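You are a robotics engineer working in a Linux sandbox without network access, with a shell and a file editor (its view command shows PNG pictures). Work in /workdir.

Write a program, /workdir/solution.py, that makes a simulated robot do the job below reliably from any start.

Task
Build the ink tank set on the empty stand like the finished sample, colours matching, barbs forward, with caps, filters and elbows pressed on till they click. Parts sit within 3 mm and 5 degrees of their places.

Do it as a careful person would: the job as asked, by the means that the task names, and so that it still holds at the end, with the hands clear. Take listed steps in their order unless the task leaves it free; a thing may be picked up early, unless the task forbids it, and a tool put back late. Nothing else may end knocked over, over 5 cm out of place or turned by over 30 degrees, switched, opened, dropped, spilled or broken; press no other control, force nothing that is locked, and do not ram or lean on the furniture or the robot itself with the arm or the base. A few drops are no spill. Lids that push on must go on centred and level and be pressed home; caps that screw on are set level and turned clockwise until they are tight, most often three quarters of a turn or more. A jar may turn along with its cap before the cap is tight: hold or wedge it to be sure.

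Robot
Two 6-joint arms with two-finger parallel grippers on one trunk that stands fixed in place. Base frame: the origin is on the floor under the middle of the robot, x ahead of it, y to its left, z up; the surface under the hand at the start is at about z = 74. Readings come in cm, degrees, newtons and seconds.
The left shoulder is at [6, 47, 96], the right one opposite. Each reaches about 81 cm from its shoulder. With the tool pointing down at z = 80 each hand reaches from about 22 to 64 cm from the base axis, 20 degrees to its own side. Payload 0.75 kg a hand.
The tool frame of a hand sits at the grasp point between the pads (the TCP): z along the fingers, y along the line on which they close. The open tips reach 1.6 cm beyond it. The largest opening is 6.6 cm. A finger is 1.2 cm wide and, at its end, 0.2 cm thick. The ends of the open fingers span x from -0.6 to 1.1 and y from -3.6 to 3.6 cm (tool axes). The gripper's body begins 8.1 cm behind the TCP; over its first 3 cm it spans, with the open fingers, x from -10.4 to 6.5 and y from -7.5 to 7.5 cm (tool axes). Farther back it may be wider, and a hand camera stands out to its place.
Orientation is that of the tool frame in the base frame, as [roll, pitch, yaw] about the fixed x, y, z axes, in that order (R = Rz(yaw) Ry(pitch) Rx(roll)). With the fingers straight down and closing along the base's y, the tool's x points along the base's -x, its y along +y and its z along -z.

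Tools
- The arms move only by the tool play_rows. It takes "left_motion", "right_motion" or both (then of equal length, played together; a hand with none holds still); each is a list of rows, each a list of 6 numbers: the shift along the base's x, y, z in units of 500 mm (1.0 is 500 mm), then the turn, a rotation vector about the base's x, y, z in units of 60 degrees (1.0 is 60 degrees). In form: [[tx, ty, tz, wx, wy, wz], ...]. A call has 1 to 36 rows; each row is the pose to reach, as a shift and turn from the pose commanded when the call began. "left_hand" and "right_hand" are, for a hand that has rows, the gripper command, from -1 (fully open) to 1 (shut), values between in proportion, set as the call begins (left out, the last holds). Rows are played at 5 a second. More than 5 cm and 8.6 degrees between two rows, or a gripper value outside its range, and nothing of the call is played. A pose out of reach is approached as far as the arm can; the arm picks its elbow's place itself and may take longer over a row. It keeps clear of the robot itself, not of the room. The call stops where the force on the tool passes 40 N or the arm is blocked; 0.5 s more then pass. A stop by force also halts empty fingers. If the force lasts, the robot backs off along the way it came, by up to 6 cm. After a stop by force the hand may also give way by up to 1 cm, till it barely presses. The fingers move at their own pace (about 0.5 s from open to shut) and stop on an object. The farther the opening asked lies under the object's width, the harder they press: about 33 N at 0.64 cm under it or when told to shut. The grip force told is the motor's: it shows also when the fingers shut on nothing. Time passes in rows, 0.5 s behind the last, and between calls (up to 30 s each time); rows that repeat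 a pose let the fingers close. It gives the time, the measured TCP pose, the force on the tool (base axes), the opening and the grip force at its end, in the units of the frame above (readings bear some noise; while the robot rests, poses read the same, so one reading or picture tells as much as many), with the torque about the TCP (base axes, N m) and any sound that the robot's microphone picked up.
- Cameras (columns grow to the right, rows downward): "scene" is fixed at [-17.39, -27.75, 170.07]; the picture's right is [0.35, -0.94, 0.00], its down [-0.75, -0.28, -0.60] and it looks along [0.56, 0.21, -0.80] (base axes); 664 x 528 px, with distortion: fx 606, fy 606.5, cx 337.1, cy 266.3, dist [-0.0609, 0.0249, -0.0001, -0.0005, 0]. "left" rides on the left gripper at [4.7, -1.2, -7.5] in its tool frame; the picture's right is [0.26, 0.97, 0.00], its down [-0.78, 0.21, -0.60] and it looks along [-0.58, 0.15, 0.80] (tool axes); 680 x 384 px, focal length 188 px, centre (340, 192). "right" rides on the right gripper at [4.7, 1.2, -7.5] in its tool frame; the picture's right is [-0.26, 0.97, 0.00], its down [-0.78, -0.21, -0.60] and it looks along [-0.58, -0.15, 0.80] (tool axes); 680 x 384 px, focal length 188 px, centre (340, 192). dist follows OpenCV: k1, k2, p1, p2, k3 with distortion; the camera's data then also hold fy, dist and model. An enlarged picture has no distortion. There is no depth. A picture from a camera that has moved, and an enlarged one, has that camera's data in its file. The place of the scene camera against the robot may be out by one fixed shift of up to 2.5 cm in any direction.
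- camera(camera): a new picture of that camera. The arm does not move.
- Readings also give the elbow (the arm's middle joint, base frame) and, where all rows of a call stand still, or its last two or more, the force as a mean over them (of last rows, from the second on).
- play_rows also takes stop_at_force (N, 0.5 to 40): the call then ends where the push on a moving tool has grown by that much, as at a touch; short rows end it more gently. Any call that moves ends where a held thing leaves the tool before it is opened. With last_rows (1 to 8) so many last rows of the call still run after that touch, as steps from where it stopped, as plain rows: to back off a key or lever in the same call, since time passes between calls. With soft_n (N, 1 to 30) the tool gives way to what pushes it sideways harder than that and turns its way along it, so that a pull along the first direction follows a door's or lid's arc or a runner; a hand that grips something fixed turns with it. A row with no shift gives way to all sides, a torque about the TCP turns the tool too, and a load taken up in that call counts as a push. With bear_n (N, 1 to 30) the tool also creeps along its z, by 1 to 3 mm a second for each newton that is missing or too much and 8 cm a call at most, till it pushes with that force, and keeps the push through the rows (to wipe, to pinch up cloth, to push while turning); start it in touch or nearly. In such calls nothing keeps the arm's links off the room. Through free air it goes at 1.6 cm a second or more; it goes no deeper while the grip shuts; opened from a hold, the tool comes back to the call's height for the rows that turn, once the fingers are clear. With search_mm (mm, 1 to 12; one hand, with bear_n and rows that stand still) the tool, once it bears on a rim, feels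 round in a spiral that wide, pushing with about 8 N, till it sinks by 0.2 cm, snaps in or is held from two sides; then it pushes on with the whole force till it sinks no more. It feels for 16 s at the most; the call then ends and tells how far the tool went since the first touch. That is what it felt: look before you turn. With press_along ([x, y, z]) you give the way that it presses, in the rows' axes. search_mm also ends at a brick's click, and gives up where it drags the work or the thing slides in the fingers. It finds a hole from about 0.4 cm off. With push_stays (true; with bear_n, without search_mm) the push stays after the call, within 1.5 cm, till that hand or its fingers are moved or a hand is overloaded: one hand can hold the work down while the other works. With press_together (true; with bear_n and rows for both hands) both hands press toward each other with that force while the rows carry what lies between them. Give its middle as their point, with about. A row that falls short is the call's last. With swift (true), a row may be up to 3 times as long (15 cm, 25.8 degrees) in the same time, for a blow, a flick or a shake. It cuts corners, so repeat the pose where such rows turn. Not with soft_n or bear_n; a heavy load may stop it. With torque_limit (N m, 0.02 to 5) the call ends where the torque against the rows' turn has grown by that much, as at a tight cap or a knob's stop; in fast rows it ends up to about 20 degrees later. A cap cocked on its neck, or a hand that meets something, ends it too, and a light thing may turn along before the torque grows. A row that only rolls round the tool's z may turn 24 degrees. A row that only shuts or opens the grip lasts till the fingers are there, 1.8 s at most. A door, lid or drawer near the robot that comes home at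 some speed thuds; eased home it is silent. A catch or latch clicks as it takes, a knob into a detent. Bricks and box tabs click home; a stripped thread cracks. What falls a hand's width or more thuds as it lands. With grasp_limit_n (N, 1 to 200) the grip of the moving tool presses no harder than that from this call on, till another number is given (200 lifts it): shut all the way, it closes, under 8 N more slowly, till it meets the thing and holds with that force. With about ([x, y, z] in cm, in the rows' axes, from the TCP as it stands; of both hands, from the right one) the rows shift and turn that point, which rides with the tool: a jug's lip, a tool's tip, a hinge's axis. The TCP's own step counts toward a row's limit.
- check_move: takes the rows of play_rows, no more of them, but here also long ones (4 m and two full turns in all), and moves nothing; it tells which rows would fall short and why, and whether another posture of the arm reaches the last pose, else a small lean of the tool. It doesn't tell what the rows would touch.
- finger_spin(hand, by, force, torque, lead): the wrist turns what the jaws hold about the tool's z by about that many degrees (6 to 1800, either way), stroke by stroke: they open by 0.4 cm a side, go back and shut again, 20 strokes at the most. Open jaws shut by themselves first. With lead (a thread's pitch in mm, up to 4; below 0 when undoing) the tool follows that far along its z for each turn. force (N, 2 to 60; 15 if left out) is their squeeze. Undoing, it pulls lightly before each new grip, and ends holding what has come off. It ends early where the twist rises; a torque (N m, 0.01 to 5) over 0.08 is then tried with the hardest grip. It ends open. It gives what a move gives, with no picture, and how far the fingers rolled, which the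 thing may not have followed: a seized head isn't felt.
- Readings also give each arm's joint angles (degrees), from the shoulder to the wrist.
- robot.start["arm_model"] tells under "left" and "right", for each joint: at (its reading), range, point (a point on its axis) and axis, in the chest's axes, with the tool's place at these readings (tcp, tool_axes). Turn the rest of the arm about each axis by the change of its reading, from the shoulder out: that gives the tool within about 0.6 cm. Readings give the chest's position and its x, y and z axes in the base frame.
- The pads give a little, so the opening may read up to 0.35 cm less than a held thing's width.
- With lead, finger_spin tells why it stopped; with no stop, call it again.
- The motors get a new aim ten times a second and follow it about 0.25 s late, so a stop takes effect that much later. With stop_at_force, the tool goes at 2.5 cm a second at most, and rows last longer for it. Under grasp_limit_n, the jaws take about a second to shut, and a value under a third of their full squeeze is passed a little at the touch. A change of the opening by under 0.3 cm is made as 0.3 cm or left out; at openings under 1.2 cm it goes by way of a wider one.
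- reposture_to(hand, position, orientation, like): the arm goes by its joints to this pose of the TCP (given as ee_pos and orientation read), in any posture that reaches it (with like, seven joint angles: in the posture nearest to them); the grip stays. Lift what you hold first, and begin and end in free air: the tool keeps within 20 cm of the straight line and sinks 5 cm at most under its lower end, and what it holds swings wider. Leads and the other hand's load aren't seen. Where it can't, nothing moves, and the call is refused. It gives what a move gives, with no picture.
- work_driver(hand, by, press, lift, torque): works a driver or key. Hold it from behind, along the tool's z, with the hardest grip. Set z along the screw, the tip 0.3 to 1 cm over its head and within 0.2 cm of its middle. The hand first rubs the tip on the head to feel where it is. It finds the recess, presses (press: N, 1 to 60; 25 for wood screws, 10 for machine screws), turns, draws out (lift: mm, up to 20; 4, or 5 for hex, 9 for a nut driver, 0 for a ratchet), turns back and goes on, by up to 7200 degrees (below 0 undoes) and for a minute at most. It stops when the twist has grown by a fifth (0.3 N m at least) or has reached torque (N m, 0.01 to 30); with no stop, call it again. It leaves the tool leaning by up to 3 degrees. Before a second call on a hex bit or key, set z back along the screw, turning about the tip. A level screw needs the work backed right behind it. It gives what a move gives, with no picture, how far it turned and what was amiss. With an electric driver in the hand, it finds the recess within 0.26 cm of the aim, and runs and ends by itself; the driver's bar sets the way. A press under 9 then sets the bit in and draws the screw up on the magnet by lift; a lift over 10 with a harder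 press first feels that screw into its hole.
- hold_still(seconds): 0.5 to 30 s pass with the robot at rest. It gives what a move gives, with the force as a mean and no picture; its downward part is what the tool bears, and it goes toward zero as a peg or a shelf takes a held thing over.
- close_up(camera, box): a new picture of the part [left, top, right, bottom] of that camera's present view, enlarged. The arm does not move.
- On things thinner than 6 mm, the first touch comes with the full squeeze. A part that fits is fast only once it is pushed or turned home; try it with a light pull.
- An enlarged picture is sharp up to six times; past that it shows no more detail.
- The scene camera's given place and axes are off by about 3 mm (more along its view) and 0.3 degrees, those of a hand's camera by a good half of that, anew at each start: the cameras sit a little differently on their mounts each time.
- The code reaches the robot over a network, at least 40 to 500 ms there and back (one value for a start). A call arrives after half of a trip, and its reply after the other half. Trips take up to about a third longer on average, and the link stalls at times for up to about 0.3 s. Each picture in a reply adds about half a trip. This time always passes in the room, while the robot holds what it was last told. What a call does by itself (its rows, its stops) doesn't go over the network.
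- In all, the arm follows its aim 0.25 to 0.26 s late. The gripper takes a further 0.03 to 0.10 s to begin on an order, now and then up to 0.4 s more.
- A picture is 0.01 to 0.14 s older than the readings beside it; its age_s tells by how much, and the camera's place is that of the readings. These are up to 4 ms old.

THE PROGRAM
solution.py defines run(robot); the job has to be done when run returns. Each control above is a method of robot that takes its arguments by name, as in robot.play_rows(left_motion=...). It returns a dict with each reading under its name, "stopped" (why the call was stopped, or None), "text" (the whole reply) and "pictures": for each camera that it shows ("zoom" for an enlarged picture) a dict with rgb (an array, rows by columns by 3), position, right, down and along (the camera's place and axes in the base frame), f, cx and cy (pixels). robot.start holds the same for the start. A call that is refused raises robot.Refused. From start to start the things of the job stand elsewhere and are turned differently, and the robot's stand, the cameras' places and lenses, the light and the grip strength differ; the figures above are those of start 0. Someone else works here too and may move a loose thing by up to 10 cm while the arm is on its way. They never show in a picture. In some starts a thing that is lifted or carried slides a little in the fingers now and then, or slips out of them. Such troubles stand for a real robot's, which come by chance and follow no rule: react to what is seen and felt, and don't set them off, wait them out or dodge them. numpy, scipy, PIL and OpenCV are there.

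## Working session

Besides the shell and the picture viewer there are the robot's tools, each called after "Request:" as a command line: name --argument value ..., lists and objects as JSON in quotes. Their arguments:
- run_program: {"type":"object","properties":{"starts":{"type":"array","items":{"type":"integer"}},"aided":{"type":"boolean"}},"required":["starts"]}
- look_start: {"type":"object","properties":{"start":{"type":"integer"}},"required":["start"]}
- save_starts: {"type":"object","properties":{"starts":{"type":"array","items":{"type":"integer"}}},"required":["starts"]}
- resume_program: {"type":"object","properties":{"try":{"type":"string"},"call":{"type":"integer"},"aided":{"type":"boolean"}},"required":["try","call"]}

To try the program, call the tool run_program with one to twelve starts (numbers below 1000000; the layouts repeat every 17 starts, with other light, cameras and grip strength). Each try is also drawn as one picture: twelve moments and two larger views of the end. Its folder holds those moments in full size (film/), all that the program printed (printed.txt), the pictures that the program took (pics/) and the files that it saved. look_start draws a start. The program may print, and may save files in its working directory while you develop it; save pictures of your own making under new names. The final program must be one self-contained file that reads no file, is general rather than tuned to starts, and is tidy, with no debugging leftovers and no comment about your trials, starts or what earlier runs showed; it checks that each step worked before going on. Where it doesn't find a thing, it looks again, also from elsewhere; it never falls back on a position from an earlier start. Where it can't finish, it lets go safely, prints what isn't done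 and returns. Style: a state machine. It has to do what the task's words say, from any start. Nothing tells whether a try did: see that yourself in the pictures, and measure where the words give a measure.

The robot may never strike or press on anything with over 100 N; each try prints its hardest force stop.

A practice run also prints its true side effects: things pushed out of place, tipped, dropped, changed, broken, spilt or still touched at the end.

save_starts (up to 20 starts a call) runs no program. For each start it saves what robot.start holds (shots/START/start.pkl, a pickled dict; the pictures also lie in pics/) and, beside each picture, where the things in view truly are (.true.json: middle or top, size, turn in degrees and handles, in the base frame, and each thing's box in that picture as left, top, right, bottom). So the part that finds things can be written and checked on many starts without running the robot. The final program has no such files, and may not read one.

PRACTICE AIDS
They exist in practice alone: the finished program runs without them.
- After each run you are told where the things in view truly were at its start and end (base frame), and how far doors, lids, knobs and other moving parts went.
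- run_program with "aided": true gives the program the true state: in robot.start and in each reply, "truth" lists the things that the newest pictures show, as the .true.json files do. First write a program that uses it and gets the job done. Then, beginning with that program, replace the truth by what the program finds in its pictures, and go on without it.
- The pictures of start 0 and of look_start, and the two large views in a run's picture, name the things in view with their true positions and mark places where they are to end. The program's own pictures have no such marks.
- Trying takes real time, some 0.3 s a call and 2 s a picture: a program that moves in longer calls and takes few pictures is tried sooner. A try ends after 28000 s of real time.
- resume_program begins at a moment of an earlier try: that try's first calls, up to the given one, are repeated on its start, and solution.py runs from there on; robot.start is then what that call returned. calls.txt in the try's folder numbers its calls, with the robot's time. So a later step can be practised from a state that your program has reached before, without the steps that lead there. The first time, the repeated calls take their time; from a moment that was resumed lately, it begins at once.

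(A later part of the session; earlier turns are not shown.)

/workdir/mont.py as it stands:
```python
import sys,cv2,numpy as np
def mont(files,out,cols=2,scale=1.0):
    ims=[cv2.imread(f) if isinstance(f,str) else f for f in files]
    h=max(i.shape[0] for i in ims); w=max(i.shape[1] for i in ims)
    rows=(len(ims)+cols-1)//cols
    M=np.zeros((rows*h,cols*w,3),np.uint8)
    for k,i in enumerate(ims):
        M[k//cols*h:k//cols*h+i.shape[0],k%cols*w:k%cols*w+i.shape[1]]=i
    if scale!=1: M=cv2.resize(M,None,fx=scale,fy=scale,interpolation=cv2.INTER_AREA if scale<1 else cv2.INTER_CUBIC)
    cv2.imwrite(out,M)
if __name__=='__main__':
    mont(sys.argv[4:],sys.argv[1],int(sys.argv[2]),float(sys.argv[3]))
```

Request:
run_program --starts '[39,41,42,43,45,46,48,49,50,52,57]' --aided true

```text
start 39: the program ran to its end; ended at 1971 s after 1071 calls; force stops 0; side effects: none; picture: runs/024_start39/film.png
truly, at the start (base frame, cm): tank cover plate middle [45.1, 5.6, 75.1], turned -82.0 degrees; black square tank middle [50.4, 44.3, 78.8], turned 17.0 degrees; blue square tank middle [52.4, 30.3, 78.8], turned 137.0 degrees; red square tank middle [43.5, 30.2, 78.8], turned -128.0 degrees; yellow square tank middle [52.6, 21.0, 78.8], turned -71.0 degrees; black filler cap middle [42.9, -19.5, 74.8], turned 138.0 degrees; white disc filter middle [38.1, -39.2, 75.3], turned 19.0 degrees; black outlet elbow middle [60.4, -44.5, 75.0], turned 53.0 degrees; blue filler cap middle [43.3, -43.8, 75.4], turned -38.0 degrees; white disc filter middle [38.6, -29.1, 75.3], turned 166.0 degrees; blue outlet elbow middle [51.9, -36.2, 75.6], turned -28.0 degrees; red filler cap middle [50.0, -22.4, 74.8], turned -25.0 degrees; white disc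 filter middle [60.6, -37.8, 75.3], turned -125.0 degrees; red outlet elbow middle [38.1, -25.5, 75.0], turned 81.0 degrees; yellow filler cap middle [54.3, -12.2, 74.8], turned -94.0 degrees; white disc filter middle [53.2, -47.5, 75.3], turned 108.0 degrees
truly, at the end (base frame, cm): tank cover plate middle [60.3, 3.1, 83.7], turned -90.0 degrees; black square tank middle [60.3, 9.1, 79.4], turned -90.0 degrees; blue square tank middle [60.3, 5.1, 79.4], turned -90.0 degrees; red square tank middle [60.3, 1.1, 79.4], turned -90.0 degrees; yellow square tank middle [60.3, -2.9, 79.4], turned -90.0 degrees; black filler cap middle [58.9, 9.1, 84.3], turned 34.0 degrees; white disc filter middle [61.8, 5.1, 84.7], turned 171.0 degrees; black outlet elbow middle [55.3, 9.1, 76.4], turned -91.0 degrees; blue filler cap middle [59.0, 5.1, 84.3], turned -67.0 degrees; white disc filter middle [61.8, 1.1, 84.7], turned -106.0 degrees; blue outlet elbow middle [55.3, 5.1, 76.4], turned -91.0 degrees; red filler cap middle [59.0, 1.1, 84.3], turned 96.0 degrees; white disc filter middle [61.7, -2.9, 84.7], turned -155.0 degrees; red outlet elbow middle [55.3, 1.1, 76.4], turned -91.0 degrees; yellow filler cap middle [58.9, -2.9, 84.3], turned 155.0 degrees; white disc filter middle [61.7, 9.1, 84.7], turned 17.0 degrees
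The set is complete.

start 41: the program ran to its end; ended at 1578 s after 869 calls; force stops 0; side effects: none; picture: runs/024_start41/film.png
truly, at the start (base frame, cm): tank cover plate middle [40.1, -8.5, 75.1], turned 6.0 degrees; black square tank middle [40.9, 9.8, 78.8], turned 31.0 degrees; blue square tank middle [44.5, 1.9, 78.8], turned 22.0 degrees; red square tank middle [46.7, 39.1, 78.8], turned -16.0 degrees; yellow square tank middle [44.5, 47.0, 78.8], turned -172.0 degrees; black filler cap middle [55.5, -52.0, 74.8], turned 158.0 degrees; white disc filter middle [33.9, -27.6, 75.3], turned -133.0 degrees; black outlet elbow middle [34.1, -41.0, 75.0], turned 169.0 degrees; blue filler cap middle [44.4, -18.0, 74.8], turned 131.0 degrees; white disc filter middle [39.7, -18.4, 75.3], turned -101.0 degrees; blue outlet elbow middle [55.0, -24.8, 75.0], turned 21.0 degrees; red filler cap middle [37.9, -44.0, 75.4], turned 43.0 degrees; white disc filter middle [55.0, -19.7, 75.3], turned 43.0 degrees; red outlet elbow middle [53.7, -38.5, 75.0], turned 106.0 degrees; yellow filler cap middle [43.5, -25.2, 74.8], turned 128.0 degrees; white disc filter middle [45.2, -37.4, 75.9], turned -123.0 degrees
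truly, at the end (base frame, cm): tank cover plate middle [55.2, -2.1, 83.7], turned -91.0 degrees; black square tank middle [55.3, 3.9, 79.4], turned -91.0 degrees; blue square tank middle [55.4, -0.1, 79.4], turned -90.0 degrees; red square tank middle [55.3, -4.1, 79.4], turned -91.0 degrees; yellow square tank middle [55.2, -8.1, 79.4], turned -90.0 degrees; black filler cap middle [53.9, 3.9, 84.3], turned -99.0 degrees; white disc filter middle [56.7, -8.1, 84.7], turned 96.0 degrees; black outlet elbow middle [50.3, 4.0, 76.4], turned -92.0 degrees; blue filler cap middle [54.0, -0.1, 84.3], turned -170.0 degrees; white disc filter middle [56.7, -4.1, 84.7], turned 136.0 degrees; blue outlet elbow middle [50.3, 0.0, 76.4], turned -92.0 degrees; red filler cap middle [53.9, -4.1, 84.3], turned -17.0 degrees; white disc filter middle [56.8, -0.1, 84.7], turned 12.0 degrees; red outlet elbow middle [50.3, -4.1, 76.4], turned -90.0 degrees; yellow filler cap middle [53.9, -8.1, 84.3], turned 37.0 degrees; white disc filter middle [56.7, 3.9, 84.7], turned 23.0 degrees
The set is complete.

start 42: the program ran to its end; ended at 2285 s after 1088 calls; force stops 0; side effects: none; picture: runs/024_start42/film.png
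truly, at the start (base frame, cm): tank cover plate middle [29.7, -14.2, 75.1], turned -85.0 degrees; black square tank middle [40.7, 32.8, 78.8], turned 89.0 degrees; blue square tank middle [30.6, 5.9, 78.8], turned -23.0 degrees; red square tank middle [41.9, 18.4, 78.8], turned -110.0 degrees; yellow square tank middle [31.5, 17.2, 78.8], turned 68.0 degrees; black filler cap middle [42.9, -27.1, 75.4], turned 175.0 degrees; white disc filter middle [48.7, -12.5, 75.3], turned 172.0 degrees; black outlet elbow middle [50.3, -43.9, 75.0], turned -37.0 degrees; blue filler cap middle [35.5, -37.1, 75.4], turned -1.0 degrees; white disc filter middle [35.1, -29.3, 75.9], turned 26.0 degrees; blue outlet elbow middle [28.5, -43.8, 75.0], turned 12.0 degrees; red filler cap middle [39.8, 1.2, 74.8], turned -153.0 degrees; white disc filter middle [47.6, -17.8, 75.3], turned -1.0 degrees; red outlet elbow middle [42.1, -39.9, 75.6], turned 116.0 degrees; yellow filler cap middle [33.8, -3.3, 74.8], turned 93.0 degrees; white disc filter middle [39.8, -18.7, 75.3], turned -143.0 degrees
truly, at the end (base frame, cm): tank cover plate middle [50.4, 3.0, 83.7], turned -89.0 degrees; black square tank middle [50.4, 9.0, 79.4], turned -90.0 degrees; blue square tank middle [50.4, 5.0, 79.4], turned -90.0 degrees; red square tank middle [50.4, 1.0, 79.4], turned -90.0 degrees; yellow square tank middle [50.4, -3.0, 79.4], turned -90.0 degrees; black filler cap middle [49.0, 9.0, 84.3], turned 143.0 degrees; white disc filter middle [51.9, 1.0, 84.7], turned 80.0 degrees; black outlet elbow middle [45.4, 9.0, 76.4], turned -89.0 degrees; blue filler cap middle [49.1, 5.0, 84.3], turned -138.0 degrees; white disc filter middle [51.8, 9.0, 84.7], turned 147.0 degrees; blue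 outlet elbow middle [45.4, 5.0, 76.4], turned -91.0 degrees; red filler cap middle [49.1, 1.0, 84.3], turned -124.0 degrees; white disc filter middle [51.8, -3.0, 84.7], turned 27.0 degrees; red outlet elbow middle [45.4, 1.0, 76.4], turned -90.0 degrees; yellow filler cap middle [49.0, -3.0, 84.3], turned -73.0 degrees; white disc filter middle [51.9, 5.0, 84.7], turned 110.0 degrees
The set is complete.

start 43: the program ran to its end; ended at 1738 s after 872 calls; force stops 0; side effects: none; picture: runs/024_start43/film.png
truly, at the start (base frame, cm): tank cover plate middle [32.0, -10.7, 75.1], turned -76.0 degrees; black square tank middle [42.4, 22.9, 78.8], turned -173.0 degrees; blue square tank middle [35.3, 22.1, 78.8], turned 108.0 degrees; red square tank middle [35.7, 6.0, 78.8], turned -73.0 degrees; yellow square tank middle [31.4, 33.2, 78.8], turned 90.0 degrees; black filler cap middle [47.7, -33.7, 74.8], turned -57.0 degrees; white disc filter middle [48.5, -20.1, 75.3], turned 35.0 degrees; black outlet elbow middle [47.9, -46.4, 75.0], turned 81.0 degrees; blue filler cap middle [35.1, -22.1, 74.8], turned 75.0 degrees; white disc filter middle [41.0, -42.7, 75.9], turned -157.0 degrees; blue outlet elbow middle [49.6, -41.4, 75.0], turned -83.0 degrees; red filler cap middle [34.1, -43.1, 75.4], turned -107.0 degrees; white disc filter middle [27.1, -43.7, 75.3], turned 39.0 degrees; red outlet elbow middle [41.9, -11.9, 75.0], turned -32.0 degrees; yellow filler cap middle [26.2, -39.8, 74.8], turned 98.0 degrees; white disc filter middle [28.0, -30.6, 75.3], turned -151.0 degrees
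truly, at the end (base frame, cm): tank cover plate middle [50.0, 3.1, 83.7], turned -90.0 degrees; black square tank middle [50.0, 9.2, 79.4], turned -90.0 degrees; blue square tank middle [50.0, 5.2, 79.4], turned -90.0 degrees; red square tank middle [50.0, 1.1, 79.4], turned -90.0 degrees; yellow square tank middle [50.0, -2.8, 79.4], turned -90.0 degrees; black filler cap middle [48.6, 9.2, 84.3], turned -164.0 degrees; white disc filter middle [51.5, 1.2, 84.7], turned 49.0 degrees; black outlet elbow middle [45.0, 9.2, 76.4], turned -90.0 degrees; blue filler cap middle [48.6, 5.2, 84.3], turned -13.0 degrees; white disc filter middle [51.5, -2.8, 84.7], turned 144.0 degrees; blue outlet elbow middle [45.0, 5.2, 76.4], turned -89.0 degrees; red filler cap middle [48.7, 1.1, 84.3], turned 43.0 degrees; white disc filter middle [51.4, 9.2, 84.7], turned 159.0 degrees; red outlet elbow middle [45.0, 1.2, 76.4], turned -89.0 degrees; yellow filler cap middle [48.7, -2.9, 84.3], turned 53.0 degrees; white disc filter middle [51.4, 5.2, 84.7], turned 119.0 degrees
The set is complete.

start 45: the program ran to its end; ended at 1329 s after 643 calls; force stops 0; side effects: none; picture: runs/024_start45/film.png
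truly, at the start (base frame, cm): tank cover plate middle [35.8, -3.8, 75.1], turned -78.0 degrees; black square tank middle [43.1, 9.9, 78.8], turned -79.0 degrees; blue square tank middle [31.4, 27.0, 78.8], turned 103.0 degrees; red square tank middle [46.2, 27.4, 78.8], turned -36.0 degrees; yellow square tank middle [31.4, 15.7, 78.8], turned -56.0 degrees; black filler cap middle [40.7, -18.3, 74.8], turned -43.0 degrees; white disc filter middle [49.5, -51.8, 75.3], turned 105.0 degrees; black outlet elbow middle [27.9, -54.6, 75.0], turned 148.0 degrees; blue filler cap middle [33.7, -21.7, 74.8], turned 162.0 degrees; white disc filter middle [41.8, -52.0, 75.9], turned -73.0 degrees; blue outlet elbow middle [41.0, -56.7, 75.0], turned 94.0 degrees; red filler cap middle [47.9, -31.4, 74.8], turned 142.0 degrees; white disc filter middle [37.4, -28.6, 75.3], turned 105.0 degrees; red outlet elbow middle [48.3, -27.2, 75.0], turned -37.0 degrees; yellow filler cap middle [39.1, -23.3, 74.8], turned -121.0 degrees; white disc filter middle [48.0, -45.4, 75.3], turned -95.0 degrees
truly, at the end (base frame, cm): tank cover plate middle [50.3, -7.2, 83.7], turned -90.0 degrees; black square tank middle [50.2, -1.2, 79.4], turned -90.0 degrees; blue square tank middle [50.2, -5.2, 79.4], turned -90.0 degrees; red square tank middle [50.3, -9.1, 79.4], turned -89.0 degrees; yellow square tank middle [50.3, -13.1, 79.4], turned -89.0 degrees; black filler cap middle [48.9, -1.2, 84.3], turned 2.0 degrees; white disc filter middle [51.7, -1.2, 84.7], turned 61.0 degrees; black outlet elbow middle [45.2, -1.2, 76.4], turned -90.0 degrees; blue filler cap middle [48.9, -5.2, 84.3], turned -153.0 degrees; white disc filter middle [51.8, -13.1, 84.7], turned 152.0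 degrees; blue outlet elbow middle [45.3, -5.2, 76.4], turned -90.0 degrees; red filler cap middle [48.9, -9.2, 84.3], turned -171.0 degrees; white disc filter middle [51.7, -9.1, 84.7], turned 151.0 degrees; red outlet elbow middle [45.3, -9.2, 76.4], turned -90.0 degrees; yellow filler cap middle [49.0, -13.2, 84.3], turned 119.0 degrees; white disc filter middle [51.7, -5.2, 84.7], turned -171.0 degrees
The set is complete.

start 46: the program ran to its end; ended at 1295 s after 708 calls; force stops 0; side effects: none; picture: runs/024_start46/film.png
truly, at the start (base frame, cm): tank cover plate middle [29.6, -7.3, 75.1], turned -90.0 degrees; black square tank middle [31.0, 27.0, 78.8], turned -171.0 degrees; blue square tank middle [45.6, 42.6, 78.8], turned -54.0 degrees; red square tank middle [41.5, 29.1, 78.8], turned 55.0 degrees; yellow square tank middle [39.9, 16.4, 78.8], turned 132.0 degrees; black filler cap middle [45.4, -32.4, 75.4], turned 16.0 degrees; white disc filter middle [28.4, -39.0, 75.3], turned 141.0 degrees; black outlet elbow middle [26.6, -44.1, 75.0], turned 75.0 degrees; blue filler cap middle [41.6, -29.0, 75.4], turned 32.0 degrees; white disc filter middle [41.9, 3.4, 75.3], turned 31.0 degrees; blue outlet elbow middle [35.8, -18.4, 75.0], turned 46.0 degrees; red filler cap middle [49.1, -38.0, 74.8], turned -43.0 degrees; white disc filter middle [49.1, -12.0, 75.3], turned 62.0 degrees; red outlet elbow middle [39.5, -17.7, 75.0], turned 170.0 degrees; yellow filler cap middle [39.8, -8.4, 74.8], turned 77.0 degrees; white disc filter middle [40.0, -21.8, 75.3], turned 124.0 degrees
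truly, at the end (base frame, cm): tank cover plate middle [50.3, 2.9, 83.7], turned -91.0 degrees; black square tank middle [50.3, 8.9, 79.4], turned -91.0 degrees; blue square tank middle [50.4, 4.9, 79.4], turned -91.0 degrees; red square tank middle [50.3, 0.9, 79.4], turned -90.0 degrees; yellow square tank middle [50.3, -3.2, 79.4], turned -90.0 degrees; black filler cap middle [49.0, 8.9, 84.3], turned 120.0 degrees; white disc filter middle [51.8, 8.9, 84.7], turned 51.0 degrees; black outlet elbow middle [45.4, 8.9, 76.4], turned -91.0 degrees; blue filler cap middle [49.0, 4.9, 84.3], turned 163.0 degrees; white disc filter middle [51.7, 0.9, 84.7], turned 30.0 degrees; blue outlet elbow middle [45.4, 4.9, 76.4], turned -91.0 degrees; red filler cap middle [48.9, 0.9, 84.3], turned -73.0 degrees; white disc filter middle [51.8, 4.8, 84.7], turned 1.0 degrees; red outlet elbow middle [45.3, 0.9, 76.4], turned -91.0 degrees; yellow filler cap middle [48.9, -3.2, 84.3], turned 47.0 degrees; white disc filter middle [51.7, -3.2, 84.7], turned 152.0 degrees
The set is complete.

start 48: the program ran to its end; ended at 1538 s after 900 calls; force stops 0; side effects: none; picture: runs/024_start48/film.png
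truly, at the start (base frame, cm): tank cover plate middle [31.9, -9.0, 75.1], turned -77.0 degrees; black square tank middle [33.0, 17.7, 78.8], turned -165.0 degrees; blue square tank middle [40.2, 34.4, 78.8], turned -51.0 degrees; red square tank middle [44.9, 20.1, 78.8], turned -58.0 degrees; yellow square tank middle [37.6, 9.9, 78.8], turned 135.0 degrees; black filler cap middle [41.0, -45.6, 74.8], turned -10.0 degrees; white disc filter middle [49.7, -27.9, 75.3], turned -146.0 degrees; black outlet elbow middle [43.3, -16.4, 75.0], turned 135.0 degrees; blue filler cap middle [32.2, -35.9, 75.4], turned 179.0 degrees; white disc filter middle [48.6, -34.3, 75.3], turned -109.0 degrees; blue outlet elbow middle [48.3, -18.1, 75.0], turned -82.0 degrees; red filler cap middle [39.2, 3.4, 74.8], turned -41.0 degrees; white disc filter middle [36.0, -37.0, 75.9], turned -20.0 degrees; red outlet elbow middle [41.9, -20.8, 75.0], turned -86.0 degrees; yellow filler cap middle [47.2, -12.9, 74.8], turned 83.0 degrees; white disc filter middle [34.9, -23.1, 75.3], turned -121.0 degrees
truly, at the end (base frame, cm): tank cover plate middle [50.1, 3.2, 83.7], turned -90.0 degrees; black square tank middle [50.3, 9.1, 79.4], turned -90.0 degrees; blue square tank middle [50.2, 5.1, 79.4], turned -90.0 degrees; red square tank middle [50.2, 1.1, 79.4], turned -90.0 degrees; yellow square tank middle [50.2, -2.9, 79.4], turned -90.0 degrees; black filler cap middle [48.9, 9.1, 84.3], turned 156.0 degrees; white disc filter middle [51.6, 5.1, 84.7], turned -70.0 degrees; black outlet elbow middle [45.2, 9.2, 76.4], turned -91.0 degrees; blue filler cap middle [48.8, 5.1, 84.3], turned -121.0 degrees; white disc filter middle [51.6, -2.9, 84.7], turned -79.0 degrees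; blue outlet elbow middle [45.2, 5.2, 76.4], turned -91.0 degrees; red filler cap middle [48.8, 1.1, 84.3], turned -70.0 degrees; white disc filter middle [51.7, 9.2, 84.7], turned -125.0 degrees; red outlet elbow middle [45.2, 1.2, 76.4], turned -91.0 degrees; yellow filler cap middle [48.8, -2.9, 84.3], turned 83.0 degrees; white disc filter middle [51.6, 1.1, 84.7], turned 57.0 degrees
The set is complete.

start 49: the program ran to its end; ended at 1306 s after 663 calls; force stops 0; side effects: none; picture: runs/024_start49/film.png
truly, at the start (base frame, cm): tank cover plate middle [33.8, -17.5, 75.1], turned 86.0 degrees; black square tank middle [41.1, 33.9, 78.8], turned 99.0 degrees; blue square tank middle [36.2, 26.8, 78.8], turned -3.0 degrees; red square tank middle [39.6, 16.6, 78.8], turned 35.0 degrees; yellow square tank middle [28.5, 5.3, 78.8], turned -97.0 degrees; black filler cap middle [27.2, -24.1, 74.8], turned -159.0 degrees; white disc filter middle [25.1, -16.4, 75.3], turned -59.0 degrees; black outlet elbow middle [35.4, -38.8, 75.6], turned -163.0 degrees; blue filler cap middle [40.8, -19.5, 74.8], turned -140.0 degrees; white disc filter middle [23.1, -31.2, 75.3], turned -170.0 degrees; blue outlet elbow middle [45.1, -37.9, 75.0], turned 138.0 degrees; red filler cap middle [28.4, -38.6, 75.4], turned 93.0 degrees; white disc filter middle [37.7, -33.5, 75.9], turned -13.0 degrees; red outlet elbow middle [40.3, -46.9, 75.6], turned -119.0 degrees; yellow filler cap middle [44.4, -51.7, 74.8], turned 180.0 degrees; white disc filter middle [43.5, -33.3, 75.3], turned 177.0 degrees
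truly, at the end (base frame, cm): tank cover plate middle [45.4, -2.1, 83.7], turned -91.0 degrees; black square tank middle [45.4, 3.9, 79.4], turned -90.0 degrees; blue square tank middle [45.4, -0.1, 79.4], turned -90.0 degrees; red square tank middle [45.4, -4.1, 79.4], turned -90.0 degrees; yellow square tank middle [45.4, -8.1, 79.4], turned -90.0 degrees; black filler cap middle [44.0, 3.9, 84.3], turned 82.0 degrees; white disc filter middle [46.9, -4.1, 84.7], turned 120.0 degrees; black outlet elbow middle [40.4, 3.9, 76.4], turned -90.0 degrees; blue filler cap middle [44.0, -0.1, 84.3], turned 114.0 degrees; white disc filter middle [46.8, -0.1, 84.7], turned 40.0 degrees; blue outlet elbow middle [40.4, -0.1, 76.4], turned -90.0 degrees; red filler cap middle [44.1, -4.1, 84.3], turned 2.0 degrees; white disc filter middle [46.8, -8.1, 84.7], turned 62.0 degrees; red outlet elbow middle [40.4, -4.1, 76.4], turned -91.0 degrees; yellow filler cap middle [44.0, -8.1, 84.3], turned 103.0 degrees; white disc filter middle [46.8, 3.9, 84.7], turned -107.0 degrees
The set is complete.

start 50: the program ran to its end; ended at 1531 s after 769 calls; force stops 1, the hardest at 40 N; side effects: none; picture: runs/024_start50/film.png
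truly, at the start (base frame, cm): tank cover plate middle [29.0, -7.1, 75.1], turned -9.0 degrees; black square tank middle [39.8, 25.0, 78.8], turned 158.0 degrees; blue square tank middle [30.4, 37.8, 78.8], turned -142.0 degrees; red square tank middle [29.8, 23.9, 78.8], turned -129.0 degrees; yellow square tank middle [35.0, 13.8, 78.8], turned 135.0 degrees; black filler cap middle [24.3, -51.4, 74.8], turned 100.0 degrees; white disc filter middle [33.5, -26.9, 75.3], turned 127.0 degrees; black outlet elbow middle [31.8, -39.2, 75.6], turned -74.0 degrees; blue filler cap middle [33.9, -18.2, 74.8], turned 148.0 degrees; white disc filter middle [44.7, -17.0, 75.3], turned -108.0 degrees; blue outlet elbow middle [32.2, -34.4, 75.6], turned -113.0 degrees; red filler cap middle [24.2, -43.5, 74.8], turned -77.0 degrees; white disc filter middle [25.6, -19.2, 75.3], turned -2.0 degrees; red outlet elbow middle [26.3, -15.4, 75.0], turned 156.0 degrees; yellow filler cap middle [30.2, -16.0, 74.8], turned 170.0 degrees; white disc filter middle [38.9, -19.5, 75.3], turned -39.0 degrees
truly, at the end (base frame, cm): tank cover plate middle [45.4, -2.0, 83.7], turned -91.0 degrees; black square tank middle [45.5, 4.0, 79.4], turned -90.0 degrees; blue square tank middle [45.5, 0.0, 79.4], turned -91.0 degrees; red square tank middle [45.3, -4.0, 79.4], turned -90.0 degrees; yellow square tank middle [45.3, -8.0, 79.4], turned -90.0 degrees; black filler cap middle [44.1, 4.0, 84.3], turned -123.0 degrees; white disc filter middle [46.9, 4.0, 84.7], turned 22.0 degrees; black outlet elbow middle [40.4, 4.1, 76.4], turned -91.0 degrees; blue filler cap middle [44.1, 0.0, 84.3], turned -79.0 degrees; white disc filter middle [46.8, -8.0, 84.7], turned 131.0 degrees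; blue outlet elbow middle [40.4, 0.1, 76.4], turned -90.0 degrees; red filler cap middle [44.0, -4.0, 84.3], turned 158.0 degrees; white disc filter middle [46.8, -4.0, 84.7], turned -137.0 degrees; red outlet elbow middle [40.4, -3.9, 76.4], turned -90.0 degrees; yellow filler cap middle [44.0, -8.0, 84.3], turned -100.0 degrees; white disc filter middle [46.9, 0.0, 84.7], turned -143.0 degrees
The set is complete.

start 52: the program ran to its end; ended at 1618 s after 930 calls; force stops 0; side effects: none; picture: runs/024_start52/film.png
truly, at the start (base frame, cm): tank cover plate middle [39.1, -0.5, 75.1], turned 17.0 degrees; black square tank middle [39.6, 27.6, 78.8], turned 147.0 degrees; blue square tank middle [42.0, 46.3, 78.8], turned -50.0 degrees; red square tank middle [55.1, 38.4, 78.8], turned -66.0 degrees; yellow square tank middle [40.3, 10.6, 78.8], turned 159.0 degrees; black filler cap middle [37.6, -16.7, 74.8], turned 158.0 degrees; white disc filter middle [39.6, -22.0, 75.3], turned 27.0 degrees; black outlet elbow middle [54.4, -45.9, 75.0], turned -179.0 degrees; blue filler cap middle [36.8, -32.0, 75.4], turned 9.0 degrees; white disc filter middle [42.1, -15.3, 75.3], turned -134.0 degrees; blue outlet elbow middle [50.8, -10.1, 75.0], turned -86.0 degrees; red filler cap middle [31.0, -16.1, 74.8], turned 45.0 degrees; white disc filter middle [52.9, -13.6, 75.3], turned -58.0 degrees; red outlet elbow middle [37.2, -9.1, 75.0], turned -36.0 degrees; yellow filler cap middle [51.7, -17.5, 74.8], turned 121.0 degrees; white disc filter middle [43.5, -10.4, 75.3], turned 48.0 degrees
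truly, at the end (base frame, cm): tank cover plate middle [55.3, 3.0, 83.7], turned -90.0 degrees; black square tank middle [55.2, 9.1, 79.4], turned -89.0 degrees; blue square tank middle [55.3, 5.1, 79.4], turned -89.0 degrees; red square tank middle [55.4, 1.1, 79.4], turned -89.0 degrees; yellow square tank middle [55.4, -3.0, 79.4], turned -89.0 degrees; black filler cap middle [53.9, 9.1, 84.3], turned -81.0 degrees; white disc filter middle [56.8, -3.0, 84.7], turned -19.0 degrees; black outlet elbow middle [54.4, -45.9, 75.0], turned -179.0 degrees; blue filler cap middle [54.0, 5.1, 84.3], turned -35.0 degrees; white disc filter middle [39.6, -13.9, 75.0], turned 101.0 degrees; red filler cap middle [54.1, 1.0, 84.3], turned -95.0 degrees; white disc filter middle [56.8, 5.1, 84.7], turned -43.0 degrees; red outlet elbow middle [37.2, -9.1, 75.0], turned -36.0 degrees; yellow filler cap middle [54.0, -3.0, 84.3], turned -179.0 degrees; white disc filter middle [56.9, 1.1, 84.7], turned 93.0 degrees; yellow outlet elbow middle [34.5, -40.9, 74.6], turned -90.0 degrees

start 57: the program ran to its end; ended at 1343 s after 699 calls; force stops 0; side effects: none; picture: runs/024_start57/film.png
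truly, at the start (base frame, cm): tank cover plate middle [32.1, -4.8, 75.1], turned -93.0 degrees; black square tank middle [25.9, 26.4, 78.8], turned -97.0 degrees; blue square tank middle [37.7, 41.7, 78.8], turned 146.0 degrees; red square tank middle [29.1, 9.3, 78.8], turned 13.0 degrees; yellow square tank middle [38.0, 25.6, 78.8], turned 105.0 degrees; black filler cap middle [27.5, -16.4, 74.8], turned 171.0 degrees; white disc filter middle [44.4, -24.3, 75.3], turned 82.0 degrees; black outlet elbow middle [35.6, -20.2, 75.0], turned -140.0 degrees; blue filler cap middle [38.0, -43.2, 75.4], turned 47.0 degrees; white disc filter middle [43.9, -38.3, 75.3], turned -160.0 degrees; blue outlet elbow middle [21.9, -25.2, 75.0], turned 144.0 degrees; red filler cap middle [31.8, -16.0, 74.8], turned -171.0 degrees; white disc filter middle [45.8, -45.7, 75.3], turned 132.0 degrees; red outlet elbow middle [22.4, -36.2, 75.0], turned 167.0 degrees; yellow filler cap middle [41.7, -10.4, 74.8], turned -147.0 degrees; white disc filter middle [24.0, -21.1, 75.3], turned 6.0 degrees
truly, at the end (base frame, cm): tank cover plate middle [45.3, 2.9, 83.7], turned -90.0 degrees; black square tank middle [45.4, 8.9, 79.4], turned -90.0 degrees; blue square tank middle [45.4, 4.8, 79.4], turned -91.0 degrees; red square tank middle [45.4, 0.8, 79.4], turned -91.0 degrees; yellow square tank middle [45.3, -3.2, 79.4], turned -90.0 degrees; black filler cap middle [44.1, 8.9, 84.3], turned 21.0 degrees; white disc filter middle [46.8, 4.8, 84.7], turned 152.0 degrees; black outlet elbow middle [35.6, -20.2, 75.0], turned -140.0 degrees; blue filler cap middle [44.0, 4.9, 84.3], turned 110.0 degrees; white disc filter middle [46.7, -3.2, 84.7], turned 123.0 degrees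; red filler cap middle [44.0, 0.8, 84.3], turned -127.0 degrees; white disc filter middle [46.9, 8.9, 84.7], turned -111.0 degrees; red outlet elbow middle [40.3, 0.9, 76.4], turned -90.0 degrees; yellow filler cap middle [43.9, -3.2, 84.3], turned 107.0 degrees; white disc filter middle [46.8, 0.8, 84.7], turned -160.0 degrees; yellow outlet elbow middle [32.5, -11.1, 74.6], turned 177.0 degrees
```

```bash
cd /workdir; for s in 39 41 42 43 45 46 48 49 50 52 57; do echo "== $s"; grep -E "SETBACK|TAMP|SEARCH|END|Trace|STRAIGHTEN" runs/024_start$s/say.txt | cut -c1-130; done
```

```text
== 39
[153] SETBACK red tank stopped in row 7 (left hand): the held thing left the tool; the commanded pose is now the measured one
[155] SETBACK red tank the hand is empty
[155] SEARCH red tank t=358 cpu=237
[277] SETBACK red tank there is no way to grip it
[277] SETBACK red tank there is no way to grip it
[277] SETBACK red tank there is no way to grip it
[277] SETBACK red tank it cannot be gripped
[277] SEARCH red tank t=588 cpu=414
[348] SETBACK yellow tank it has moved in the fingers
[497] SETBACK grey plate it has moved in the fingers
[605] SETBACK yellow cap it is not where it was
[605] SEARCH yellow cap t=1154 cpu=477
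[998] SETBACK yellow elbow it does not go in
[1071] END real 3626 cpu 563
== 41
[138] SEARCH  t=355 cpu=297
[645] TAMP white filter t=1229 cpu=524
[771] TAMP blue elbow t=1421 cpu=544
[869] END real 3357 cpu 562
== 42
[141] SEARCH  t=419 cpu=334
[269] SEARCH  t=757 cpu=545
[481] SEARCH black tank t=1224 cpu=714
[501] SETBACK blue tank it has moved in the fingers
[504] SETBACK blue tank it has moved in the fingers
[514] SETBACK blue tank it has not stayed put
[514] SEARCH blue tank t=1289 cpu=729
[902] TAMP red elbow t=1939 cpu=805
[920] SETBACK blue elbow it lies otherwise
[975] SETBACK yellow elbow it lies otherwise
[1021] TAMP yellow elbow t=2150 cpu=829
[1038] SETBACK black elbow it lies otherwise
[1088] END real 4164 cpu 846
== 43
[137] SEARCH  t=371 cpu=292
[272] SETBACK yellow tank it does not go in
[872] END real 3328 cpu 492
== 45
[643] END real 2543 cpu 317
== 46
[313] SETBACK blue cap it is not where it was
[313] SEARCH blue cap t=620 cpu=237
[708] END real 2555 cpu 334
== 48
[116] SEARCH  t=274 cpu=205
[652] TAMP red elbow t=1150 cpu=369
[739] SETBACK red elbow it does not click
[900] END real 3057 cpu 408
== 49
[642] SETBACK black elbow it does not go in
[663] END real 2700 cpu 349
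== 50
[127] SEARCH  t=353 cpu=276
[387] SETBACK red cap stopped in row 1 (right hand): the force on the tool passed its limit at 40 N (the readings are from after t
[642] TAMP red elbow t=1315 cpu=520
[769] END real 3283 cpu 548
== 52
[234] SETBACK black tank it does not go in
[340] SETBACK red cap stopped in row 15 (right hand): the held thing left the tool; the commanded pose is now the measured one
[342] SETBACK red cap the hand is empty
[342] SEARCH red cap t=654 cpu=253
[600] SETBACK white filter stopped in row 6 (right hand): the held thing left the tool; the commanded pose is now the measured one
[602] SETBACK white filter the hand is empty
[602] SEARCH white filter t=1071 cpu=320
[690] SETBACK white filter it lies otherwise
[693] SETBACK white filter it is not where it was
[693] SEARCH white filter t=1229 cpu=383
[827] SETBACK white filter there is no way to grip it
[830] SETBACK white filter it is not where it was
[830] SEARCH white filter t=1461 cpu=462
[871] TAMP white filter t=1521 cpu=477
[902] SETBACK white filter there is no way to grip it
[902] SETBACK white filter there is no way to grip it
[902] SETBACK white filter it cannot be gripped
[902] SEARCH white filter t=1560 cpu=482
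[930] SETBACK white filter there is no way to grip it
[930] END real 3120 cpu 506
== 57
[675] SETBACK yellow elbow it lies otherwise
[677] SETBACK yellow elbow it lies otherwise
[679] SETBACK yellow elbow it lies otherwise
[681] SETBACK yellow elbow it lies otherwise
[683] SETBACK yellow elbow it lies otherwise
[685] SETBACK yellow elbow it lies otherwise
[687] SETBACK yellow elbow it lies otherwise
[689] SETBACK yellow elbow it lies otherwise
[691] SETBACK yellow elbow it lies otherwise
[693] SETBACK yellow elbow it lies otherwise
[695] SETBACK yellow elbow it lies otherwise
[697] SETBACK yellow elbow it lies otherwise
[699] SETBACK yellow elbow it lies otherwise
[699] END real 2667 cpu 357
```

```bash
cd /workdir; cat lg.sh; W=220 ./lg.sh 024_start57 668 690 all; echo; W=220 ./lg.sh 024_start52 595 604 all; W=220 ./lg.sh 024_start52 680 695 all
```

```text
#!/bin/sh
# lg.sh rundir from to [all]
awk -v a=$2 -v b=$3 '{n=substr($1,2)+0; if(substr($1,1,1)!="["||(n>=a&&n<=b))print}' runs/$1/say.txt | cut -c1-${W:-170} | if [ -z "$4" ]; then grep -v -E "^\[[0-9]*\] +(see|id|at grasp|change|stand) |GRIP|CHECK_HOLD|CARRY|INSERT|PRESS|RELEASE|INSPECT|CHOOSE|ALIGN|SET_DOWN"; else cat; fi
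[669]   down [ 0.12 -2.29 -1.13 -0.63 -0.02  0.43] [-0.8 -3.9 16.7]
[673]   see elbow 0.78 n179 s0.6 [ 0.1 -0.3 -0.   0.4 -0.1 -0.4]
[673] CHOOSE yellow elbow t=1244 cpu=328
[673] LOCATE yellow elbow t=1244 cpu=328
[673]   plan yellow elbow 13.4 6 | r2.4 [ 32. -12.] h120 l35 c3.9 > [ 29. -15.] h-180 l55 c4.3 | r1.3 [ 29. -15.] h-90 l15 c0.1 > [41. -3.] h-1 l15 c0.1
[675]   id [-13.3 -13.7   0. ] yellow elbow 0.23 t11; yellow elbow 0.10 t90;
[675]   change [ -5.51  11.25 -15.7   70.35  38.79   3.85]
[675] SETBACK yellow elbow it lies otherwise
[675] LOCATE yellow elbow t=1253 cpu=331
[675]   plan yellow elbow 2.7 2 | r1.3 [ 32. -11.] h-149 l15 c0.1 > [41. -3.] h-1 l15 c0.1
[677]   id [-13.2 -14.1   0.6] yellow elbow 0.16 t90; yellow elbow -0.07 t90;
[677]   change [  4.65 -10.96  15.77 -69.91 -39.03  -3.54]
[677] SETBACK yellow elbow it lies otherwise
[677] LOCATE yellow elbow t=1260 cpu=332
[677]   plan yellow elbow 13.5 6 | r2.4 [ 32. -12.] h121 l35 c4.0 > [ 29. -15.] h-180 l55 c4.3 | r1.3 [ 29. -15.] h-90 l15 c0.1 > [41. -3.] h-1 l15 c0.1
[679]   id [-13.3 -13.7   0. ] yellow elbow 0.17 t10; yellow elbow 0.08 t90;
[679]   change [ -5.22  10.49 -15.3   68.26  40.76   1.33]
[679] SETBACK yellow elbow it lies otherwise
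[679] LOCATE yellow elbow t=1267 cpu=335
[679]   plan yellow elbow 2.7 2 | r1.3 [ 32. -11.] h-148 l18 c0.1 > [41. -3.] h-1 l15 c0.1
[681]   id [-13.2 -14.1   0.6] yellow elbow 0.15 t90; yellow elbow 0.00 t0;
[681]   change [  5.39 -10.49  15.55 -68.25 -40.82  -1.31]
[681] SETBACK yellow elbow it lies otherwise
[681] LOCATE yellow elbow t=1274 cpu=336
[681]   plan yellow elbow 13.5 6 | r2.4 [ 32. -12.] h121 l35 c4.0 > [ 29. -15.] h-180 l55 c4.3 | r1.3 [ 29. -15.] h-90 l15 c0.1 > [41. -3.] h-1 l15 c0.1
[683]   id [-13.3 -13.7  -0. ] yellow elbow 0.19 t4; yellow elbow 0.08 t90;
[683]   change [ -5.7   12.31 -16.57  75.17  42.55   1.68]
[683] SETBACK yellow elbow it lies otherwise
[683] LOCATE yellow elbow t=1282 cpu=339
[683]   plan yellow elbow 2.7 2 | r1.3 [ 32. -11.] h-150 l13 c0.1 > [41. -3.] h-1 l15 c0.1
[685]   id [-13.2 -14.1   0.6] yellow elbow 0.15 t90; yellow elbow -0.07 t90;
[685]   change [  5.61 -12.35  16.54 -75.14 -42.64  -1.59]
[685] SETBACK yellow elbow it lies otherwise
[685] LOCATE yellow elbow t=1289 cpu=341
[685]   plan yellow elbow 13.6 6 | r2.4 [ 32. -12.] h121 l35 c4.1 > [ 29. -15.] h-180 l55 c4.3 | r1.3 [ 29. -15.] h-90 l15 c0.1 > [41. -3.] h-1 l15 c0.1
[687]   id [-13.3 -13.7  -0. ] yellow elbow 0.18 t10; yellow elbow 0.10 t90;
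[687]   change [ -4.92  11.01 -16.16  69.71  39.87   2.88]
[687] SETBACK yellow elbow it lies otherwise
[687] LOCATE yellow elbow t=1298 cpu=345
[687]   plan yellow elbow 2.7 2 | r1.3 [ 32. -11.] h-149 l16 c0.1 > [41. -3.] h-1 l15 c0.1
[689]   id [-13.2 -14.1   0.6] yellow elbow 0.17 t90; yellow elbow 0.01 t0;
[689]   change [  5.06 -11.25  15.91 -69.6  -39.5   -3.35]
[689] SETBACK yellow elbow it lies otherwise
[689] LOCATE yellow elbow t=1306 cpu=347
[689]   plan yellow elbow 13.4 6 | r2.4 [ 32. -12.] h120 l35 c3.9 > [ 29. -15.] h-180 l55 c4.3 | r1.3 [ 29. -15.] h-90 l15 c0.1 > [41. -3.] h-1 l15 c0.1

[597]   gap 1.55 1.7 [ 0.35 -0.54  0.08 -0.06 -0.1   0.  ]
[598] CHECK_HOLD white filter t=1066 cpu=320
[599]   see held 0.77 n113 s0.3 [-0.3  0.   0.4 -0.1  0.1  0. ]
[599] CARRY white filter t=1066 cpu=320
[599]   plan white filter 5.8 16 | r1.7 [ 42. -16.] h0 l0 c0.0 > [36. -3.] h0 l0 c0.0 | l1.7 [36. -3.] h0 l35 c0.4 > [57.  5.] h1 l35 c0.4
[600]    TEXT stopped in row 6 (right hand): the held thing left the tool; the commanded pose is now the measured one
[600] SETBACK white filter stopped in row 6 (right hand): the held thing left the tool; the commanded pose is now the measured one
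[600] RECOVER white filter t=1068 cpu=320
[602] CHECK_HOLD white filter t=1071 cpu=320
[602] SETBACK white filter the hand is empty
[602] CHOOSE white filter t=1071 cpu=320
[602] SEARCH white filter t=1071 cpu=320
[683]   id [-26.4  31.    0.8] white filter -0.07 t90; black cap -0.11 t90;
[687] CHOOSE white filter t=1206 cpu=379
[687] LOCATE white filter t=1206 cpu=379
[687]   plan white filter 8.8 21 | r1.7 [ 40. -13.] h-96 l35 c2.2 > [57.  5.] h16 l55 c4.2
[690]   id [-16.  -16.9   1.3] white filter -0.07 t0; white filter -0.16 t90;
[690]   change [ -2.98 -12.73 -12.23 -88.94   9.57   0.15]
[690] SETBACK white filter it lies otherwise
[690] LOCATE white filter t=1216 cpu=381
[690]   plan white filter 5.1 12 | l1.7 [ 40. -14.] h-66 l40 c1.9 > [57.  5.] h1 l40 c0.7
[693]   id [-15.9 -17.1   1.1] white filter -0.17 t89; white filter -0.22 t0;
[693] SETBACK white filter it is not where it was
[693] CHOOSE white filter t=1229 cpu=383
[693] SEARCH white filter t=1229 cpu=383
```

```bash
cd /workdir && R=runs/024_start57 && python3 mont.py /tmp/m.png 2 1 $R/d0673_*.jpg $R/d0675_id.jpg $R/d0677_id.jpg $R/d0679_id.jpg && grep -E "id .*filter" runs/024_start52/say.txt | awk '{n=substr($1,2)+0; if(n>600)print}' | grep -E "\[-1[56]\.[0-9 ] +-1[67]" | cut -c1-150
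```

```text
[605]   id [-15.9 -16.9   1. ] white filter -0.08 t0; white filter -0.13 t90;
[614]   id [-15.8 -16.9   1.2] white filter 0.05 t90; white filter -0.11 t0;
[690]   id [-16.  -16.9   1.3] white filter -0.07 t0; white filter -0.16 t90;
[693]   id [-15.9 -17.1   1.1] white filter -0.17 t89; white filter -0.22 t0;
[698]   id [-15.8 -16.9   1.3] white filter 0.03 t90; white filter -0.10 t0;
[833]   id [-15.9 -16.6   0.8] white filter 0.00 t90; white filter -0.13 t0;
[911]   id [-15.9 -16.8   1.1] white filter -0.18 t90; white filter -0.19 t0;
```

View /tmp/m.png

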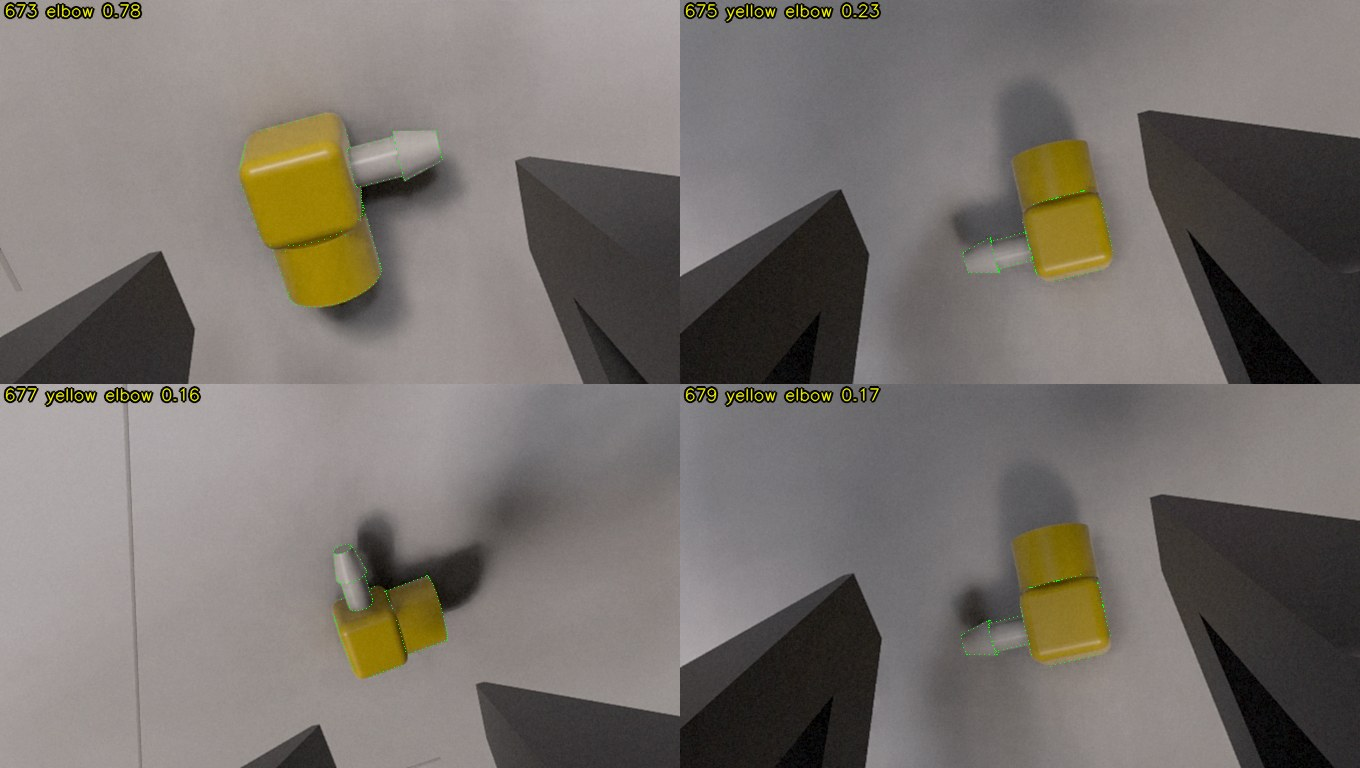

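```bash
cd /workdir && R=runs/024_start52 && python3 mont.py /tmp/m.png 2 1 $R/d0605_id.jpg $R/d0614_id.jpg $R/d0690_id.jpg $R/d0693_id.jpg $R/d0833_id.jpg $R/d0911_id.jpg; W=200 ./lg.sh 024_start52 826 834 all | tail -12
```

```text
[827] CHOOSE white filter t=1447 cpu=460
[827] LOCATE white filter t=1447 cpu=460
[827] SETBACK white filter there is no way to grip it
[827] CHOOSE white filter t=1447 cpu=461
[827] LOCATE white filter t=1447 cpu=461
[827]   plan white filter 3.1 3 | r1.7 [ 40. -22.] h180 l30 c0.3 > [57. -3.] h31 l30 c0.3
[830]   id [-14.7 -27.4   0.9] white filter -0.29 t0; white filter -0.32 t90;
[830] SETBACK white filter it is not where it was
[830] CHOOSE white filter t=1461 cpu=462
[830] SEARCH white filter t=1461 cpu=462
[833]   id [-15.9 -16.6   0.8] white filter 0.00 t90; white filter -0.13 t0;
[834]   id [  7.1 -25.2   1.5] white filter -0.14 t0; white filter -0.16 t90;
```

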